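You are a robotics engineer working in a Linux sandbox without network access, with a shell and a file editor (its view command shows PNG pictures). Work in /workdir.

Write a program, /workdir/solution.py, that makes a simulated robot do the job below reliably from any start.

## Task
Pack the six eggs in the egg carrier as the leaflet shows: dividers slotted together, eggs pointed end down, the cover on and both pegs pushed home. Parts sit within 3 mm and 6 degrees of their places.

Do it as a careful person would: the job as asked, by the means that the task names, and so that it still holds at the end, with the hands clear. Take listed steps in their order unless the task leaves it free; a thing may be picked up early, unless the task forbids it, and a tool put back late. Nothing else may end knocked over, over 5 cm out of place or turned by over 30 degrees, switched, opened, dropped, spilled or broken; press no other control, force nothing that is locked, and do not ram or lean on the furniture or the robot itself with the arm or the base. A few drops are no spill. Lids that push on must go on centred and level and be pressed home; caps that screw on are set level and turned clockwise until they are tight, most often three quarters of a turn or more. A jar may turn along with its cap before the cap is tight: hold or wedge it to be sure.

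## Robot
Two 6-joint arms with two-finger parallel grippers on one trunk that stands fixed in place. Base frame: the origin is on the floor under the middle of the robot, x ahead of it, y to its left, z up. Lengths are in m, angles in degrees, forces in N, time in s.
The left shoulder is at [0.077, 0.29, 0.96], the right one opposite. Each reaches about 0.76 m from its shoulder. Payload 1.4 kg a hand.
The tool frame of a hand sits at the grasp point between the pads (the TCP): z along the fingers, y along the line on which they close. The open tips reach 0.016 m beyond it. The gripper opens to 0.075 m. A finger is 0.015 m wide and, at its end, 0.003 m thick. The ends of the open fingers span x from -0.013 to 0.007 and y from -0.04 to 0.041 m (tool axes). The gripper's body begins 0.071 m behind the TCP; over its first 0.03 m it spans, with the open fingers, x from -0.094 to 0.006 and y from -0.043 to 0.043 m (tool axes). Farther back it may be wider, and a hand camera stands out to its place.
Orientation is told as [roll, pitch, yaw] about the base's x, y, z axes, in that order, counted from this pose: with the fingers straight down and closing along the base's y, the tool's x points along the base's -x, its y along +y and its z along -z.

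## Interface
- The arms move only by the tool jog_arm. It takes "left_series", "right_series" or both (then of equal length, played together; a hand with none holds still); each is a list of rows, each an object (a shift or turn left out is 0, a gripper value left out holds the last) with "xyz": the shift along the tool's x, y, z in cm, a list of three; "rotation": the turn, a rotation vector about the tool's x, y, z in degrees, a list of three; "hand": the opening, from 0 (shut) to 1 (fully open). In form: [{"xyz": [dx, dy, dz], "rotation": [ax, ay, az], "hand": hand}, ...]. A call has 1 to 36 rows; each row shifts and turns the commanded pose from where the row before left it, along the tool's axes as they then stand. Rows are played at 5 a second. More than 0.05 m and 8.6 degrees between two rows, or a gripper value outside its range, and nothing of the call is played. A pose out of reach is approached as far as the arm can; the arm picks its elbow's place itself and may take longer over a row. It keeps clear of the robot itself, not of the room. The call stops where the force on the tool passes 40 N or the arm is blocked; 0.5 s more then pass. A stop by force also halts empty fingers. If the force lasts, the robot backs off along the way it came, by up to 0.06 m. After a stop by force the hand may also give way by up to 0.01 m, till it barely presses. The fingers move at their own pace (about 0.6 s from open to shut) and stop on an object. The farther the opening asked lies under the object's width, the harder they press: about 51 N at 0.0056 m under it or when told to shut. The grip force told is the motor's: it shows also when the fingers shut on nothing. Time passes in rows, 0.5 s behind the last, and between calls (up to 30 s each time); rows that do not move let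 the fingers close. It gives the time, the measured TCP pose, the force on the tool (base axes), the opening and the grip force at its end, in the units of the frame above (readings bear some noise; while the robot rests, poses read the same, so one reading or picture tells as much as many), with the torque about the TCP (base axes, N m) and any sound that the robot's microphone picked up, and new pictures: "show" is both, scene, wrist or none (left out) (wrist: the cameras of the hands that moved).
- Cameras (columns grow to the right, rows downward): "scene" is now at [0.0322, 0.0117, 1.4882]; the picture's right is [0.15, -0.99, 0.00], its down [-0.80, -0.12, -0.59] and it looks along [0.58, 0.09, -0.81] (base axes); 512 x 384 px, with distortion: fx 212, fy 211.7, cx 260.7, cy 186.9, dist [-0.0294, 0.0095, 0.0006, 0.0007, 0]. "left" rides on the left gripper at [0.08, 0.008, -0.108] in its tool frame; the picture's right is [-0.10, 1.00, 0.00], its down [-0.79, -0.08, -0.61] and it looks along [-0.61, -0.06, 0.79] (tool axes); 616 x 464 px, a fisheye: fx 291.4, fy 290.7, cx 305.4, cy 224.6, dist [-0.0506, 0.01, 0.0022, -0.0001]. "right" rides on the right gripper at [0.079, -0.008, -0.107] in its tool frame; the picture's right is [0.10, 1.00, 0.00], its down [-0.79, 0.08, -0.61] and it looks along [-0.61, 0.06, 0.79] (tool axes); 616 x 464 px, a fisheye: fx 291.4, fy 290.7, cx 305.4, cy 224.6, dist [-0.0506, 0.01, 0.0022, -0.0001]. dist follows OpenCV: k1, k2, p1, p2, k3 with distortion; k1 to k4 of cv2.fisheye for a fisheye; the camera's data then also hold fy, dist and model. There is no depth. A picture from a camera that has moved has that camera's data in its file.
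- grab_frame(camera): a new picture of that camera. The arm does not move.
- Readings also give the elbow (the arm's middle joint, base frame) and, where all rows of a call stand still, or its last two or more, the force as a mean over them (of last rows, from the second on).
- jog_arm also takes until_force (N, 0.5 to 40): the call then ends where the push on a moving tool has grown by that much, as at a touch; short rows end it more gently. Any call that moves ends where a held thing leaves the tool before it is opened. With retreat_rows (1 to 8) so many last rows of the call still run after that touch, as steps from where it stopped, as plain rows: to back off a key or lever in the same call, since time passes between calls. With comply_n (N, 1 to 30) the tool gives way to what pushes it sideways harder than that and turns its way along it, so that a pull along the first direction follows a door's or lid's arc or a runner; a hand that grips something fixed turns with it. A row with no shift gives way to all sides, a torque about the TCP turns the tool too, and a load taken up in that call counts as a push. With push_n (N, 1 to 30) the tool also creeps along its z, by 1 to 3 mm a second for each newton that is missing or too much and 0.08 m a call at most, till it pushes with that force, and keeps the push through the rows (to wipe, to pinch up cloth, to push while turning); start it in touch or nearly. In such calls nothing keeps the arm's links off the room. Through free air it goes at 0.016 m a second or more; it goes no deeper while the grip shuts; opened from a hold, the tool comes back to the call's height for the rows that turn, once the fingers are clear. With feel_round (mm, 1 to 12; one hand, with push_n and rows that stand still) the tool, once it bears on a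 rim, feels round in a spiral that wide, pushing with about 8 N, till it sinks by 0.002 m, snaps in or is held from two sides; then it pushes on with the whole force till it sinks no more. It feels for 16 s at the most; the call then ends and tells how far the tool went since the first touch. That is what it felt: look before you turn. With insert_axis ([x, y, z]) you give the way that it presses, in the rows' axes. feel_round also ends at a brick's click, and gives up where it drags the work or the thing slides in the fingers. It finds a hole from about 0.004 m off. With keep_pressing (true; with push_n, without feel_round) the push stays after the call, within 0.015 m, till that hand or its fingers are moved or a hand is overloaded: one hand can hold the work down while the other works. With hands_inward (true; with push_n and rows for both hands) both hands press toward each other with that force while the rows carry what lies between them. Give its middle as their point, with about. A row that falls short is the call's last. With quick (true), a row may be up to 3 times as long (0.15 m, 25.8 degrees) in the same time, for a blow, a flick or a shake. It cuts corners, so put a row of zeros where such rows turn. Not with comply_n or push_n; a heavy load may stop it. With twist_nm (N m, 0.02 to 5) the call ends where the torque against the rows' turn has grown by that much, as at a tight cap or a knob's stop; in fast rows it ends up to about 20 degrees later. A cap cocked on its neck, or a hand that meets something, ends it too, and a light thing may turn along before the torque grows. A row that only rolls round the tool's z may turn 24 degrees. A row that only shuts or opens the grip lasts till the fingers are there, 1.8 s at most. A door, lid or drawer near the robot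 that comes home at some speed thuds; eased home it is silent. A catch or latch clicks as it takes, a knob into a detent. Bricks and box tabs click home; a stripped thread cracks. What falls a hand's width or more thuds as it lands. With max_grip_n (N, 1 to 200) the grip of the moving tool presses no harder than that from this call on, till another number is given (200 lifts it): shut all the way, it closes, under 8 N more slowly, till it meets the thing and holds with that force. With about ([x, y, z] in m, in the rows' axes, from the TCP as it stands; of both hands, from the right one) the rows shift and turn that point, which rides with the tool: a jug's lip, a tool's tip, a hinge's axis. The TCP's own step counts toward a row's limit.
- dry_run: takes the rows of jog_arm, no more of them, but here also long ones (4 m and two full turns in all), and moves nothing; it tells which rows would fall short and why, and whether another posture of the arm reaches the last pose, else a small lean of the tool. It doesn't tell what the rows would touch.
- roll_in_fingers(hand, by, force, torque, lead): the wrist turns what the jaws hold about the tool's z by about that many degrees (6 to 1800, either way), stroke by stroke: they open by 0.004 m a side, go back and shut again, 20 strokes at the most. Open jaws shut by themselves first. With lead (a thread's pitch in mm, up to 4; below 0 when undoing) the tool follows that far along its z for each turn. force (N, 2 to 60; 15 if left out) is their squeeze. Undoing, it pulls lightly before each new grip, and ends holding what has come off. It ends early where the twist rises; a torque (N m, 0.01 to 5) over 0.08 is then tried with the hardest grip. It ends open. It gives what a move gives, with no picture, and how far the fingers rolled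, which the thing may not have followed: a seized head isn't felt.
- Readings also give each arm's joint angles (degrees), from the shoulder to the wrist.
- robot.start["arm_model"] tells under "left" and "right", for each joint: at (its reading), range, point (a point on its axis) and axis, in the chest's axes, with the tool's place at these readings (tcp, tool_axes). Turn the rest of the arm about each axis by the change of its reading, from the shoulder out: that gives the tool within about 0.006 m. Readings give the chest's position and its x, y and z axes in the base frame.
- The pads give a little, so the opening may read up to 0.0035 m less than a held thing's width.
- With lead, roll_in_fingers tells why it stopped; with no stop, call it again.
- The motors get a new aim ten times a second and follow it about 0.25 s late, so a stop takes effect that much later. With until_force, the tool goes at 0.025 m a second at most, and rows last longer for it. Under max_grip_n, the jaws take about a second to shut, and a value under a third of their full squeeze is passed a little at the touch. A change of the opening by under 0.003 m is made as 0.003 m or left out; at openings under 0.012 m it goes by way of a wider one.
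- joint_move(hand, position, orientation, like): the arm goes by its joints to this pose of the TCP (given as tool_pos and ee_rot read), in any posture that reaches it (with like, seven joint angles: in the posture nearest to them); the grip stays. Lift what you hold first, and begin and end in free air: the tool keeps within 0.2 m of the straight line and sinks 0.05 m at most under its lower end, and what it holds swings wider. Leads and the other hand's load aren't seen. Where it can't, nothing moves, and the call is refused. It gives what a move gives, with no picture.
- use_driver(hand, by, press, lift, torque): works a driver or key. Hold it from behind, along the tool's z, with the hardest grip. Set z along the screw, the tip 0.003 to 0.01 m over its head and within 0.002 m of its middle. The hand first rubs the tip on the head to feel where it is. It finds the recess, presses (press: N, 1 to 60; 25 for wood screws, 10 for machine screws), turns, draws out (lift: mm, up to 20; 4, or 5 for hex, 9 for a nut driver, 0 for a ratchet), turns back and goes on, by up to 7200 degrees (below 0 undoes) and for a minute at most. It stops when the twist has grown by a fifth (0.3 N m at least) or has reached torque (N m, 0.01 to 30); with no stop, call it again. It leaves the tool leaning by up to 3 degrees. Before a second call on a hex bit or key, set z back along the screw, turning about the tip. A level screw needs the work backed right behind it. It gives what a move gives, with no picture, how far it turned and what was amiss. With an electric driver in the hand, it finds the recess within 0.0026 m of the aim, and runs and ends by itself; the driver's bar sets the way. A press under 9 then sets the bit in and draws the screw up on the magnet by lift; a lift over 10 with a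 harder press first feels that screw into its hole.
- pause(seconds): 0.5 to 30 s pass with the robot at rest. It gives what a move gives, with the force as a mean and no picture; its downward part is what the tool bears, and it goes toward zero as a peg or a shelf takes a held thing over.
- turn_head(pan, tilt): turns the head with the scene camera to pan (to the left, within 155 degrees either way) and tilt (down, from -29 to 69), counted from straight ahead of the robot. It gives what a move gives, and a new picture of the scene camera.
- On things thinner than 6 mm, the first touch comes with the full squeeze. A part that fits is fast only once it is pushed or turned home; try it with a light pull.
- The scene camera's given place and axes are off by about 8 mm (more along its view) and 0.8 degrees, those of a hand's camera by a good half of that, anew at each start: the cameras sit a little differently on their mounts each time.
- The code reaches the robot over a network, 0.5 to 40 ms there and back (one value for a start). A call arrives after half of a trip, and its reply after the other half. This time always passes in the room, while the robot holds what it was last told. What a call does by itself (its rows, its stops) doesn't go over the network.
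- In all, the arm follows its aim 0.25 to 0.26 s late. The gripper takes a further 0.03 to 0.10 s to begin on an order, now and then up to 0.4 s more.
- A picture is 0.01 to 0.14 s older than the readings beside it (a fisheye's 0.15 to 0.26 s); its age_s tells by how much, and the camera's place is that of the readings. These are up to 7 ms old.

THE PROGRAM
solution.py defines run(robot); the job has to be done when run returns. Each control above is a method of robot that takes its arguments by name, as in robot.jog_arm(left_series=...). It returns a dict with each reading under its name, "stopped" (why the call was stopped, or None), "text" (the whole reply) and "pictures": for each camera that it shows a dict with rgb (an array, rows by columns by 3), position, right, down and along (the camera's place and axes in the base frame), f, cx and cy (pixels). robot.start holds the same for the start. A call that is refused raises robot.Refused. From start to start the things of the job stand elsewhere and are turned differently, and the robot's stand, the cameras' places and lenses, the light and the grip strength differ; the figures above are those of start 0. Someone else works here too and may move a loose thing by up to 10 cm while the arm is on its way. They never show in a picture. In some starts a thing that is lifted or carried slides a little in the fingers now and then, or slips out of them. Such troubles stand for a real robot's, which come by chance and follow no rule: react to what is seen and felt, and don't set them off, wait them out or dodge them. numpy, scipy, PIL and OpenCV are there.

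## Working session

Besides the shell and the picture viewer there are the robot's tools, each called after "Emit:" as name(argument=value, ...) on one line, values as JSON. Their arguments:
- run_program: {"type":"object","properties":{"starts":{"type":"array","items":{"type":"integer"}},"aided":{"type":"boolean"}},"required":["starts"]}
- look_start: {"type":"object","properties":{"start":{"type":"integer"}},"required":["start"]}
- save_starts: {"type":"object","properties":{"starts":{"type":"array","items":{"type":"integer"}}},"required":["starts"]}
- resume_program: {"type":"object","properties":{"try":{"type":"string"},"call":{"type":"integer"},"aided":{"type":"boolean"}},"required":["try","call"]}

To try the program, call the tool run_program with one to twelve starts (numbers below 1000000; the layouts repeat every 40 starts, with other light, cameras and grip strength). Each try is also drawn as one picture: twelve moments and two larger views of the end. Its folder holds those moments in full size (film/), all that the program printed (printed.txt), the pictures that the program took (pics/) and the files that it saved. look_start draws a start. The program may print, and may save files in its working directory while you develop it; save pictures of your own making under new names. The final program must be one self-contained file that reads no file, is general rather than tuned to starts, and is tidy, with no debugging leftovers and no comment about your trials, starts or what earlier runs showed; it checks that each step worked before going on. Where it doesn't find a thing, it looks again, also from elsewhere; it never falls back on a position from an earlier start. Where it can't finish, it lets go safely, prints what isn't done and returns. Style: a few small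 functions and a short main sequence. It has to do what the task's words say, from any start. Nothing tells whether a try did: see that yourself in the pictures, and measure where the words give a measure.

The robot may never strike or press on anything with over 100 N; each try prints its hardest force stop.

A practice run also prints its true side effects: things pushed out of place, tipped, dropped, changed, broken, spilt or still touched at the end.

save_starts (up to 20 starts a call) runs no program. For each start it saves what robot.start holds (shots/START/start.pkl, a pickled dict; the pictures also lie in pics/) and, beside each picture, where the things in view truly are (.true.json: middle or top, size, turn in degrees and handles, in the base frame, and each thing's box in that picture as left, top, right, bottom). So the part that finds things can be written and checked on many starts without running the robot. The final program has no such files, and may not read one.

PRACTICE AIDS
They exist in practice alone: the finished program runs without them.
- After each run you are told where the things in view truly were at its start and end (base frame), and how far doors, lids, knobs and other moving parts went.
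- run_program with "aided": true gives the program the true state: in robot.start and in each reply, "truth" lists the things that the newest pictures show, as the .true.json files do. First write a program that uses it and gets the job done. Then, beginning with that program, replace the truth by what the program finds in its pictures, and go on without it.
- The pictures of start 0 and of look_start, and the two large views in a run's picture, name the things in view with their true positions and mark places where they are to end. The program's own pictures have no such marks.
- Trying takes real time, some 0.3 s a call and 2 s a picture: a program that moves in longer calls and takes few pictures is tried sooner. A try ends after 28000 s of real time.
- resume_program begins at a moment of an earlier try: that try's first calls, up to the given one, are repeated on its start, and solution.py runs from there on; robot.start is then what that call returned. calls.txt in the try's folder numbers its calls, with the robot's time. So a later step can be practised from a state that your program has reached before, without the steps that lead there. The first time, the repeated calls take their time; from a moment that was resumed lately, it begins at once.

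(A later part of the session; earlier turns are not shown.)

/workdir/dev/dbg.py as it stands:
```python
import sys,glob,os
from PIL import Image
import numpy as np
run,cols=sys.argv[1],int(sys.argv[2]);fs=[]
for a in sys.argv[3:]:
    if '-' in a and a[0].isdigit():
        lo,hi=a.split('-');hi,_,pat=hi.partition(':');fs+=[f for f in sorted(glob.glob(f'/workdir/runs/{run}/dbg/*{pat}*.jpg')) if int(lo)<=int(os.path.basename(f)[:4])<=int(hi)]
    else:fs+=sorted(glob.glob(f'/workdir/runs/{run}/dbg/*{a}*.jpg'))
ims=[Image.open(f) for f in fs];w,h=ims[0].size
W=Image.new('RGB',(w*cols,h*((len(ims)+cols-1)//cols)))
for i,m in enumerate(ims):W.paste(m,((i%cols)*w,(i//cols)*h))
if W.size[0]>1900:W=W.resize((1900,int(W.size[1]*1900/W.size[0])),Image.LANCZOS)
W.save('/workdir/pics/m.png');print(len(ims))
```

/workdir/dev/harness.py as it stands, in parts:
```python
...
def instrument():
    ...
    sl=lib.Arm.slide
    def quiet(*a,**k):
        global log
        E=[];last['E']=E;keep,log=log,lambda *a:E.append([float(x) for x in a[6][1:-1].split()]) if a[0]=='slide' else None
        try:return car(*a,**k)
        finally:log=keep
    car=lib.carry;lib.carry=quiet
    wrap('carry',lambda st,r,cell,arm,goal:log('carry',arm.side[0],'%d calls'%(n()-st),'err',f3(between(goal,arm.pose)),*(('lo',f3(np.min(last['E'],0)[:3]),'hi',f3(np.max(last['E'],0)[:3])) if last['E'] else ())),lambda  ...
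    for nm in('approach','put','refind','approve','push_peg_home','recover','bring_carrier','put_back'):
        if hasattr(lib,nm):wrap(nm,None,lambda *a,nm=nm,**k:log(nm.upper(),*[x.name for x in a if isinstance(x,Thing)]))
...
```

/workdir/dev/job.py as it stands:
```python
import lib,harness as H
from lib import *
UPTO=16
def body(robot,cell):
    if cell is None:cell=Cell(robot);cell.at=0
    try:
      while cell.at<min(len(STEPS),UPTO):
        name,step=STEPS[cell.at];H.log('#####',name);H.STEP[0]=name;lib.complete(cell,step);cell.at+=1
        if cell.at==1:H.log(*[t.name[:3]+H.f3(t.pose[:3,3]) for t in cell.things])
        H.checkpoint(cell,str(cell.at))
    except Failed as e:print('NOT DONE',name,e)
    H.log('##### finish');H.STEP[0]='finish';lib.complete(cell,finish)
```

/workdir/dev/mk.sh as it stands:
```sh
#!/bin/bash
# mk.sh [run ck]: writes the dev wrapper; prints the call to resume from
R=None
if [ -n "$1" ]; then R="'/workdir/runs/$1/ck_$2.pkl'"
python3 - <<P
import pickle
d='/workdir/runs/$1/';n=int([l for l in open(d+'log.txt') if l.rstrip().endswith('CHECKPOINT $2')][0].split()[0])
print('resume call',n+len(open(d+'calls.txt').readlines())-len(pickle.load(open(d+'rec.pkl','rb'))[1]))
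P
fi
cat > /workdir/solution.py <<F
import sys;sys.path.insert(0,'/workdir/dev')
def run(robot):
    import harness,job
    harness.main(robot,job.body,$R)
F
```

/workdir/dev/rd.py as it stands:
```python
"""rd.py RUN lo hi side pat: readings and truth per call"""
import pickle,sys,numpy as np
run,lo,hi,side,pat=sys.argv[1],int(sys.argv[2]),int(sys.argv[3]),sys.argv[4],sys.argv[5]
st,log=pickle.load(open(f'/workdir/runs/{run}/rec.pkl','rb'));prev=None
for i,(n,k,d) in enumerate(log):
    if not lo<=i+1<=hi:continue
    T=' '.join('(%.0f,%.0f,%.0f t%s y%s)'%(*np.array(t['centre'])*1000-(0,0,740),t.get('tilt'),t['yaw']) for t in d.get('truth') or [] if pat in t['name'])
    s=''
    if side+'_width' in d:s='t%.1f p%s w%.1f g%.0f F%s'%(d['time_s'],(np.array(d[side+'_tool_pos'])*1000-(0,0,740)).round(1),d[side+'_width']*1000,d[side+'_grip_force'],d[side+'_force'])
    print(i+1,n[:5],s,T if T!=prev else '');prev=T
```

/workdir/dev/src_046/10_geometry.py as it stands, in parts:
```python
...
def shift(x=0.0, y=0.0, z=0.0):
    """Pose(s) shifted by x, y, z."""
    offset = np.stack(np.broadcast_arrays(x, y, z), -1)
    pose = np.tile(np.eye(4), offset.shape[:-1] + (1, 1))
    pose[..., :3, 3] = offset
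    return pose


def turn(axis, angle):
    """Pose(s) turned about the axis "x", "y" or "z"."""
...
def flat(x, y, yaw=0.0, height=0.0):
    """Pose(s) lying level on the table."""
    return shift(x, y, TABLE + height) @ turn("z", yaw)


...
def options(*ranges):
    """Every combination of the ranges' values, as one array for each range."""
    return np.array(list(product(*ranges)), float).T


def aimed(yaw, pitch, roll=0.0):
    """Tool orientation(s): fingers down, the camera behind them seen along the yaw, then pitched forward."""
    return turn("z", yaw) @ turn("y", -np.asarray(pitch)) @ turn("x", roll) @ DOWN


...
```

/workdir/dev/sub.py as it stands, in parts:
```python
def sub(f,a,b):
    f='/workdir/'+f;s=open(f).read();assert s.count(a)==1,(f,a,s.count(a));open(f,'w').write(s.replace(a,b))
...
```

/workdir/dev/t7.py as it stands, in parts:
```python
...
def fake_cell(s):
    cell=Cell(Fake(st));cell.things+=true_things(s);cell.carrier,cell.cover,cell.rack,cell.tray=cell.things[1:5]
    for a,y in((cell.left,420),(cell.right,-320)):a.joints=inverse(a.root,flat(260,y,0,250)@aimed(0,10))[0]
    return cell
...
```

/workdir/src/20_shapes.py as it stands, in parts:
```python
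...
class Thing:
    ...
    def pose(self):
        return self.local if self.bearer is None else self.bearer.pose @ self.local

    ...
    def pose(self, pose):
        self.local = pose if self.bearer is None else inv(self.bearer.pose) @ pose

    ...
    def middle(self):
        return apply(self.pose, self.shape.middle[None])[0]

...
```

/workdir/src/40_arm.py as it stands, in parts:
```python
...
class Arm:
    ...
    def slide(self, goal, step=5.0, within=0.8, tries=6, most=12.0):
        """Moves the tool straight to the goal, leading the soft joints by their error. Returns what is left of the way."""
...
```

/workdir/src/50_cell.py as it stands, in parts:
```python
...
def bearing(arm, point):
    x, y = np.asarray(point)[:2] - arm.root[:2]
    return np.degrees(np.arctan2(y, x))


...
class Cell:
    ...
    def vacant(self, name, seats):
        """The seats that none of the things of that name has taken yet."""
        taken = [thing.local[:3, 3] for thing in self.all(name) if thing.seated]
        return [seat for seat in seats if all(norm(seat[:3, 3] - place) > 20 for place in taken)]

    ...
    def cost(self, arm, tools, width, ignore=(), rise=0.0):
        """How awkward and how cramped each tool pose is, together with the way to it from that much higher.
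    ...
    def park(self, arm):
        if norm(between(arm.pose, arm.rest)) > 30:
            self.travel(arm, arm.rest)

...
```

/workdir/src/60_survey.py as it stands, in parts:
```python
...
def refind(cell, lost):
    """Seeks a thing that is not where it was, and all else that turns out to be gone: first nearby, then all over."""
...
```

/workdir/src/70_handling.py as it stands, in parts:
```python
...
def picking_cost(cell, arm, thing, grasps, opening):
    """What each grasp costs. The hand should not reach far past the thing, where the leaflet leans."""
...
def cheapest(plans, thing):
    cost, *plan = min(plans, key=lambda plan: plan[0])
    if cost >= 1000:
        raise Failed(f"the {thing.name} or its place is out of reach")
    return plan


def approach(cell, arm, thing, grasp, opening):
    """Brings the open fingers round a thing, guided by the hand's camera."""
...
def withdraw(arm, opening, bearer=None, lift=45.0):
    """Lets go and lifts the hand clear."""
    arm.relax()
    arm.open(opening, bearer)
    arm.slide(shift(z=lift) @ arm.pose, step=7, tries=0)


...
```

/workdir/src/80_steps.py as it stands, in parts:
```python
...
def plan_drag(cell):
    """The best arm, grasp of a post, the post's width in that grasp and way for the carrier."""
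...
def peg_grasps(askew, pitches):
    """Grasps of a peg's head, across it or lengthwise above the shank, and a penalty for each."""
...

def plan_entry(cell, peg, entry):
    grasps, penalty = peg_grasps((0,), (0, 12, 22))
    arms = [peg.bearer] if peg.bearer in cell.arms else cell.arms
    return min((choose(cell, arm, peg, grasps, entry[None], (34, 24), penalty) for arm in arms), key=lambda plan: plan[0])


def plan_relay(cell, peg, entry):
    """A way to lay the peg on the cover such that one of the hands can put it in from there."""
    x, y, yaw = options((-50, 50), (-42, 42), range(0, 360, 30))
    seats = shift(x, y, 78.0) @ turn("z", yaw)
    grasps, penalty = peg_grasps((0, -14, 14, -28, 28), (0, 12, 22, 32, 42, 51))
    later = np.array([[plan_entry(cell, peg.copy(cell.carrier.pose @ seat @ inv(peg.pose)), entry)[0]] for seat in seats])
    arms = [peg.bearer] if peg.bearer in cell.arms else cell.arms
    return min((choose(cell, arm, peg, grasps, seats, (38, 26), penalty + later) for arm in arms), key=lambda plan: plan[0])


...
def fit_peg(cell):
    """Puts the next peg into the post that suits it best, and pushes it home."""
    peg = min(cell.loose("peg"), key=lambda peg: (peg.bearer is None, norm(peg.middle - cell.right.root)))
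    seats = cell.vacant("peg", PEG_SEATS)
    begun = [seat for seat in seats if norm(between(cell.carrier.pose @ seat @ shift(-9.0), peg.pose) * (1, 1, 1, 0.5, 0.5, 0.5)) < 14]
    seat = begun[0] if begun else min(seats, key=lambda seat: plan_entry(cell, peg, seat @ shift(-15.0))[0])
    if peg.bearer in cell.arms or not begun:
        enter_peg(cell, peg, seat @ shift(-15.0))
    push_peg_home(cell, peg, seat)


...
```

View /workdir/pics/m.png

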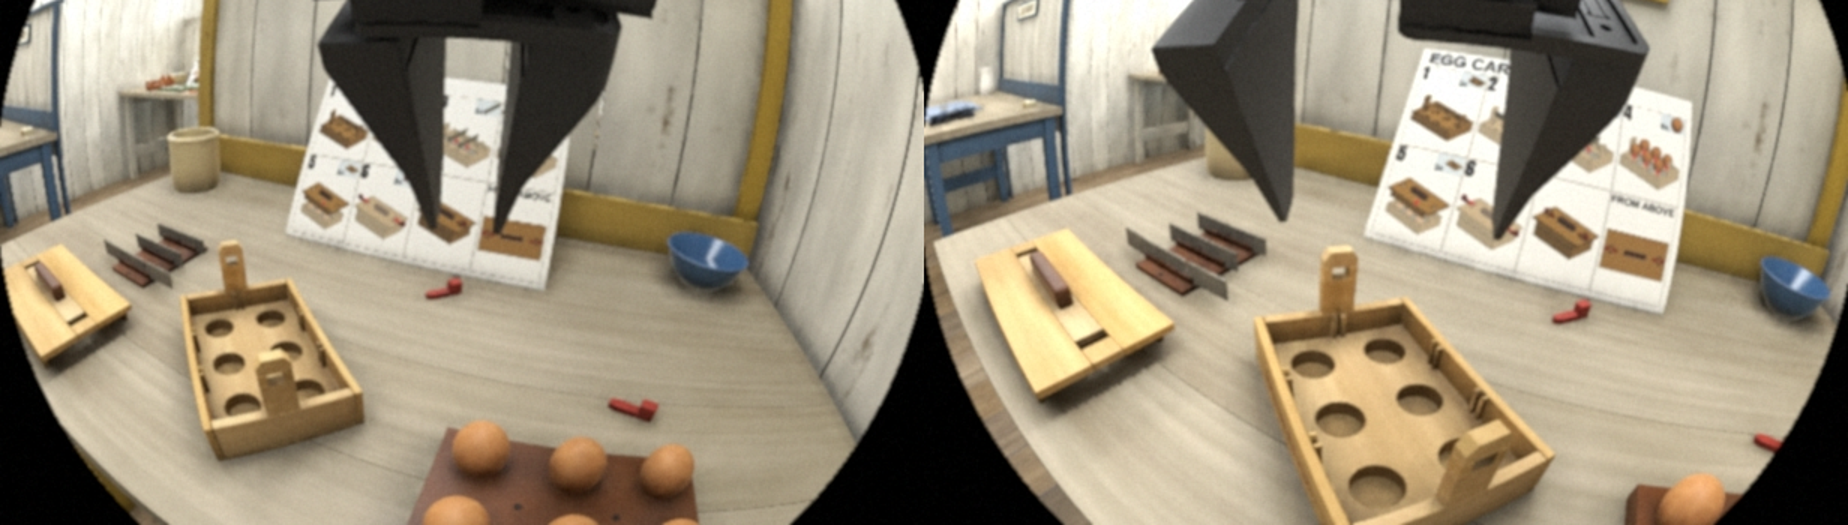

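```bash
cd /workdir; cat dev/t7.py | head -20; cat > dev/r2.py <<'E'
from t7 import *
g,pen=peg_grasps((0,-14,14,-28,28),(0,12,22,32,42,51))
for s in (0,37,20,11,7,36,4,13,29,1):
    cell=fake_cell(s);C=cell.carrier;cell.wall=cell.tray.middle[1]-350;C.pose=plan_drag(cell)[3][-1];C.shape=COVERED
    cell.things=[t for t in cell.things if t.name not in('egg','cover','divider')]
    print(s,[(p.middle[:2].round(),[round(float((picking_cost(cell,a,p,g,38)+pen).min())) for a in cell.arms],[round(float(picking_cost(cell,a,p,g,38).min())) for a in cell.arms]) for p in cell.all('peg')])
E
python3 dev/r2.py
```

```text
from t5 import *
st=pickle.load(open('/workdir/shots/0/start.pkl','rb'))
def fake_cell(s):
    cell=Cell(Fake(st));cell.things+=true_things(s);cell.carrier,cell.cover,cell.rack,cell.tray=cell.things[1:5]
    for a,y in((cell.left,420),(cell.right,-320)):a.joints=inverse(a.root,flat(260,y,0,250)@aimed(0,10))[0]
    return cell
if __name__=='__main__':
 for s in range(40):
    cell=fake_cell(s);t=time.time()
    try:arm,g,w,P=plan_drag(cell)
    except Failed as e:print(s,e);continue
    o=CARRIER.points[CARRIER.points[:,2]<45]+(0,0,5);gp=cell.distance(apply(P,o),[cell.carrier]).min(1)
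    print(s,len(cell.things),arm.side,w,'pitch %.0f'%np.degrees(np.arccos(-g[2,2])),P[0,:2,3],'%.0f'%heading(P[0]),P[-1,:2,3],'%.0f'%heading(P[-1]),'gap0 %.0f min %.0f'%(gp[0],gp.min()),'strain %.1f'%arm.strain(P@g).max(),'hand %.0f'%cell.gap(arm,P@g,w+26,[cell.carrier]).min(),'%.1fs'%(time.time()-t))
0 [(array([739., -21.]), [4503, 4503], [4501, 4501]), (array([ 579., -260.]), [4502, 5], [4501, 2])]
37 [(array([651.,  28.]), [16, 13], [3, 3]), (array([ 621., -168.]), [4503, 9], [4501, 2])]
20 [(array([ 703., -106.]), [4502, 16], [4501, 3]), (array([ 554., -211.]), [4502, 5], [4501, 2])]
11 [(array([ 543., -199.]), [1218, 5], [1204, 2]), (array([ 728., -279.]), [4502, 16], [4501, 3])]
7 [(array([660., -87.]), [4503, 11], [4501, 5]), (array([ 627., -204.]), [4501, 7], [4501, 2])]
36 [(array([ 710., -185.]), [4501, 9], [4501, 5]), (array([ 587., -179.]), [4502, 6], [4501, 2])]
4 [(array([653., -40.]), [27, 10], [12, 3]), (array([ 614., -176.]), [4502, 7], [4501, 2])]
13 [(array([659., -28.]), [17, 9], [4, 5]), (array([ 593., -187.]), [4501, 6], [4501, 2])]
29 [(array([ 549., -105.]), [9, 6], [4, 2]), (array([ 681., -173.]), [4502, 10], [4501, 2])]
1 [(array([618., -11.]), [10, 9], [3, 2]), (array([ 516., -189.]), [1212, 6], [1204, 2])]
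```

```bash
cd /workdir; python3 - <<'E'
import sys;sys.path.insert(0,'/workdir/dev')
from sub import *
sub('src/80_steps.py','''    grasps, penalty = peg_grasps((0, -14, 14, -28, 28), (0, 12, 22, 32, 42, 51))
''','''    grasps, penalty = any_peg_grasps()
''')
sub('src/80_steps.py','''def plan_entry(cell, peg, entry):''','''def any_peg_grasps():
    return peg_grasps((0, -14, 14, -28, 28), (0, 12, 22, 32, 42, 51))


def rake_peg(cell, peg):
    """Draws a peg nearer with the shut fingers, which reach farthest when the hand lies on its side."""
    arm = min(cell.arms, key=lambda arm: norm(peg.middle - arm.root))
    outward = flat(*peg.pose[:2, 3], bearing(arm, peg.middle))
    beyond, side = options(range(-4, 13, 2), (-1, 1))
    hooks = outward @ shift(beyond, 0, 7) @ aimed(-10 * side, 63) @ turn("z", 75 * side) @ shift(z=-14.0)
    pull = outward @ shift(-80.0) @ inv(outward)
    costs = cell.cost(arm, hooks, 0, [peg], 30) + cell.cost(arm, pull @ hooks, 0, [peg], 30) - 2 * beyond
    hook, = cheapest([(costs.min(), hooks[costs.argmin()])], peg)
    approach(cell, arm, peg, inv(peg.pose) @ shift(z=20.0) @ hook, 0)
    arm.slide(shift(z=-22.0) @ arm.pose, step=4, tries=2, most=7)
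    arm.slide(pull @ arm.pose, tries=0, most=7)
    withdraw(arm, 30)
    peg.pose = pull @ peg.pose
    refind(cell, peg)


def plan_entry(cell, peg, entry):''')
sub('src/80_steps.py','''    seats = cell.vacant("peg", PEG_SEATS)
''','''    if not peg.bearer and min(picking_cost(cell, arm, peg, any_peg_grasps()[0], 38).min() for arm in cell.arms) > 25:
        rake_peg(cell, peg)
    seats = cell.vacant("peg", PEG_SEATS)
''')
sub('dev/harness.py',"'bring_carrier','put_back'","'bring_carrier','put_back','rake_peg'")
E
for d in runs/04[567]*; do echo $d $(stat -c '%w' $d | cut -c12-19) $(stat -c '%y' $d/log.txt | cut -c12-19); done
cat > dev/job_rake.py <<'E'
import lib,harness as H
from lib import *
def body(robot,cell):
    peg=max(cell.all('peg'),key=lambda p:p.middle[0])
    lib.rake_peg(cell,peg);print(peg.middle,[picking_cost(cell, arm, peg, any_peg_grasps()[0], 38).min() for arm in cell.arms])
    cell.park(cell.right)
E
cp dev/job_rake.py dev/job.py; dev/mk.sh 046_start0 1
```

```text
runs/045_start20 02:37:29 02:00:10
runs/045_start22 02:37:29 01:56:34
runs/045_start23 02:37:29 01:55:35
runs/045_start24 02:37:29 02:01:27
runs/045_start25 02:37:29 01:51:06
runs/045_start26 02:37:29 02:16:09
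runs/045_start27 02:37:29 02:02:24
runs/045_start28 02:37:29 01:57:53
runs/045_start29 02:37:29 01:24:03
runs/045_start30 02:37:29 01:59:32
runs/046_start0 02:47:08 02:50:22
runs/046_start1 02:46:47 02:50:13
runs/046_start2 02:46:47 02:49:50
runs/046_start29 02:47:11 02:53:17
runs/046_start3 02:46:46 02:57:15
runs/046_start4 02:46:44 02:50:09
runs/047_start1 03:10:19 04:11:38
runs/047_start2 03:10:21 04:07:32
runs/047_start3 03:10:21 04:07:47
runs/047_start4 03:10:21 04:09:12
resume call 40
```

Emit:
resume_program(try="046_start0", call=40, aided=true)

```text
start 0: the program ran to its end; ended at 146 s after 76 calls; force stops 0; side effects: none; picture: runs/048_start0/film.png
truly, at the start (base frame, m): egg carrier middle [0.507, 0.103, 0.791], turned 50.0 degrees; long divider middle [0.56, 0.39, 0.76], turned -90.0 degrees; short divider middle [0.61, 0.39, 0.76], turned -90.0 degrees; short divider middle [0.66, 0.39, 0.76], turned -90.0 degrees; brown egg middle [0.397, -0.125, 0.774], turned -90.0 degrees; brown egg middle [0.472, -0.125, 0.774], turned -90.0 degrees; brown egg middle [0.397, -0.2, 0.774], turned -90.0 degrees; brown egg middle [0.472, -0.2, 0.774], turned -90.0 degrees; brown egg middle [0.397, -0.275, 0.774], turned -90.0 degrees; brown egg middle [0.472, -0.275, 0.774], turned -90.0 degrees; carrier cover middle [0.416, 0.412, 0.768], turned -94.0 degrees; locking peg middle [0.74, -0.022, 0.75], turned -47.0 degrees; locking peg middle [0.579, -0.261, 0.75], turned -110.0 degrees
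truly, at the end (base frame, m): egg carrier middle [0.507, 0.103, 0.791], turned 50.0 degrees; long divider middle [0.56, 0.39, 0.76], turned -90.0 degrees; short divider middle [0.61, 0.39, 0.76], turned -90.0 degrees; short divider middle [0.66, 0.39, 0.76], turned -90.0 degrees; brown egg middle [0.397, -0.125, 0.774], turned -90.0 degrees; brown egg middle [0.472, -0.125, 0.774], turned -90.0 degrees; brown egg middle [0.397, -0.2, 0.774], turned -90.0 degrees; brown egg middle [0.472, -0.2, 0.774], turned -90.0 degrees; brown egg middle [0.397, -0.275, 0.774], turned -90.0 degrees; brown egg middle [0.472, -0.275, 0.774], turned -90.0 degrees; carrier cover middle [0.416, 0.412, 0.768], turned -94.0 degrees; locking peg middle [0.711, -0.037, 0.75], turned -49.0 degrees; locking peg middle [0.579, -0.261, 0.75], turned -110.0 degrees
[713.7  -37.06 747.18] [np.float64(4500.775789958007), np.float64(4500.7521411051075)]
cpu 4
```

```bash
cd /workdir; cat runs/048_start0/log.txt | sed 's/  */ /g' | cut -c1-140; python3 dev/rd.py 048_start0 1 40 right peg | cut -c1-150; python3 dev/dbg.py 048_start0 2 0-40
```

```text
 0 RAKE_PEG peg
 0 APPROACH peg
 1 travel l [260.0 420.0 990.0] q [ 29. -9. 111. 69. -5. -29.]
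 2 travel r [646.6 -50.0 854.9] q [23. 56. 62. 13. -0. -5.]
 4 see r peg 0.83 moved [-0.2 1.8 0.4 0.1 0.0 -0.0]
 5 travel r [716.1 -37.0 810.1] q [ 23. 71. 59. -12. 8. 74.]
 7 see r peg 0.86 moved [-0.6 2.4 -0.0 0.3 -0.2 -0.4]
 13 slide r 6 calls way [9.1 9.4 -23.3] err [-0.1 0.4 0.2 0.0 0.0 -0.1] lead [-0.4 1.0 -2.4]
 15 see r peg 0.86 moved [-1.0 -0.3 0.4 0.1 0.1 0.0]
 25 slide r 10 calls way [7.4 4.4 -16.2] err [-2.3 -0.3 -5.2 -0.0 0.4 0.0] lead [0.9 2.1 5.6]
 27 see r peg 0.84 moved [-0.9 -0.2 1.3 0.1 0.0 0.0]
 34 slide r 7 calls way [1.5 -0.0 6.7] err [-0.3 0.2 0.5 -0.0 0.0 0.1] lead [1.2 3.6 7.8]
 36 see r peg 0.84 moved [0.4 -0.5 0.0 0.1 0.1 0.0]
 44 slide r 8 calls way [0.0 0.0 -22.0] err [1.5 1.2 4.1 0.2 -0.8 0.1] lead [-4.3 -1.2 -7.0]
 60 slide r 16 calls way [-74.2 -29.8 0.0] err [0.1 0.2 0.2 0.2 -0.0 -0.0] lead [1.4 1.2 7.0]
 69 slide r 7 calls way [0.0 0.0 45.0] err [-0.7 -0.4 -0.3 0.1 -0.0 -0.0] lead [0.3 1.2 4.0]
 69 REFIND peg
 70 travel r [531.5 -43.7 939.7] q [ 31. 42. 60. 48. -15. -29.]
 73 travel r [577.7 -116.2 920.0] q [17. 45. 58. 46. 14. 17.]
 76 travel r [260.0 -320.0 990.0] q [ -6. -15. 115. 70. 1. 1.]
1 jog_a t73.7 p[ 261.2 -319.   249.3] w74.9 g0 F[0.8, 0.5, -0.7] (740,-22,10 t0 y-47.0)
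2 jog_a t78.8 p[648.  -50.7 117.6] w74.9 g0 F[2.1, -0.7, 0.2] 
3 pause t79.8 p[647.9 -50.7 117.4] w74.9 g0 F[-0.3, -1.0, 1.6] 
4 grab_  
5 jog_a t84.0 p[718.3 -39.   70.1] w0.0 g37 F[-1.1, 0.4, -0.2] 
6 pause t85.0 p[717.8 -38.7  67.3] w0.0 g36 F[-1.4, -1.8, 1.0] 
7 grab_  
8 jog_a t86.2 p[719.8 -37.8  64.9] w0.0 g36 F[-4.7, -2.5, 0.6] 
9 jog_a t86.9 p[720.8 -36.5  60.4] w0.0 g36 F[-3.2, -1.7, 1.0] 
10 jog_a t87.7 p[722.9 -34.2  56.4] w0.0 g36 F[-10.6, -4.7, 3.2] 
11 jog_a t88.5 p[724.7 -33.   52.1] w0.0 g36 F[-10.9, -5.2, 3.2] 
12 jog_a t89.2 p[725.1 -29.5  48.5] w0.0 g36 F[-3.9, -2.2, 0.7] 
13 jog_a t89.9 p[727.2 -28.7  44.4] w0.0 g36 F[-6.2, -2.8, 1.9] 
14 pause t90.9 p[727.3 -28.7  44.8] w0.0 g36 F[-3.2, -0.8, 1.7] 
15 grab_  
16 jog_a t91.8 p[729.1 -28.1  41.4] w0.0 g36 F[-4.6, -2.0, 1.1] 
17 jog_a t92.5 p[731.2 -26.5  37.5] w0.0 g36 F[-4.0, -2.0, 1.3] 
18 jog_a t93.4 p[733.8 -25.   33.8] w0.0 g36 F[8.9, 3.4, -3.4] 
19 jog_a t94.1 p[734.8 -25.4  26.8] w0.0 g36 F[-11.5, -5.1, 4.0] 
20 jog_a t94.8 p[735.6 -23.9  28.7] w0.0 g36 F[-2.2, -0.3, 2.2] 
21 jog_a t95.5 p[735.6 -23.9  28.6] w0.0 g36 F[-2.4, -1.2, 0.4] 
22 jog_a t96.2 p[735.3 -23.7  28.3] w0.0 g36 F[3.6, 0.7, -0.2] 
23 jog_a t96.9 p[735.3 -23.7  27.7] w0.0 g36 F[1.7, 1.0, 0.0] 
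24 jog_a t97.6 p[733.1 -25.3  22.6] w0.0 g36 F[7.6, 3.6, -3.3] 
25 jog_a t98.3 p[732.7 -24.5  23.5] w0.0 g36 F[3.8, 1.4, -1.4] 
26 pause t99.4 p[732.6 -24.4  23.3] w0.0 g36 F[0.5, -0.4, -0.5] 
27 grab_  
28 jog_a t100.3 p[732.7 -24.3  23.7] w0.0 g36 F[0.0, 0.0, -1.1] 
29 jog_a t101.2 p[734.7 -26.3  29.5] w0.0 g36 F[12.6, 6.1, -4.9] 
30 jog_a t102.0 p[733.8 -23.5  30.4] w0.0 g36 F[2.8, 0.3, -1.3] 
31 jog_a t103.0 p[735.1 -25.7  31.2] w0.0 g36 F[11.9, 5.9, -4.9] 
32 jog_a t103.7 p[734.1 -25.8  28.8] w0.0 g36 F[-4.8, -1.9, 1.3] 
33 jog_a t104.4 p[733.  -23.3  29.7] w0.0 g36 F[1.9, 1.0, -1.3] 
34 jog_a t105.1 p[733.8 -24.3  30.5] w0.0 g36 F[-1.1, 0.2, -1.4] 
35 pause t106.1 p[733.6 -23.8  30.4] w0.0 g36 F[-2.1, -0.5, -0.9] 
36 grab_  
37 jog_a t107.0 p[735.4 -22.1  35.1] w0.0 g36 F[1.5, 0.8, -1.0] 
38 jog_a t107.8 p[734.9 -22.6  29.3] w0.0 g36 F[-8.0, -4.1, 3.3] 
39 jog_a t108.5 p[733.9 -22.6  22. ] w0.0 g36 F[8.9, 4.1, -2.4] 
40 jog_a t109.2 p[733.1 -23.8  14.5] w0.0 g36 F[-2.9, -1.5, 1.7] 
5
```

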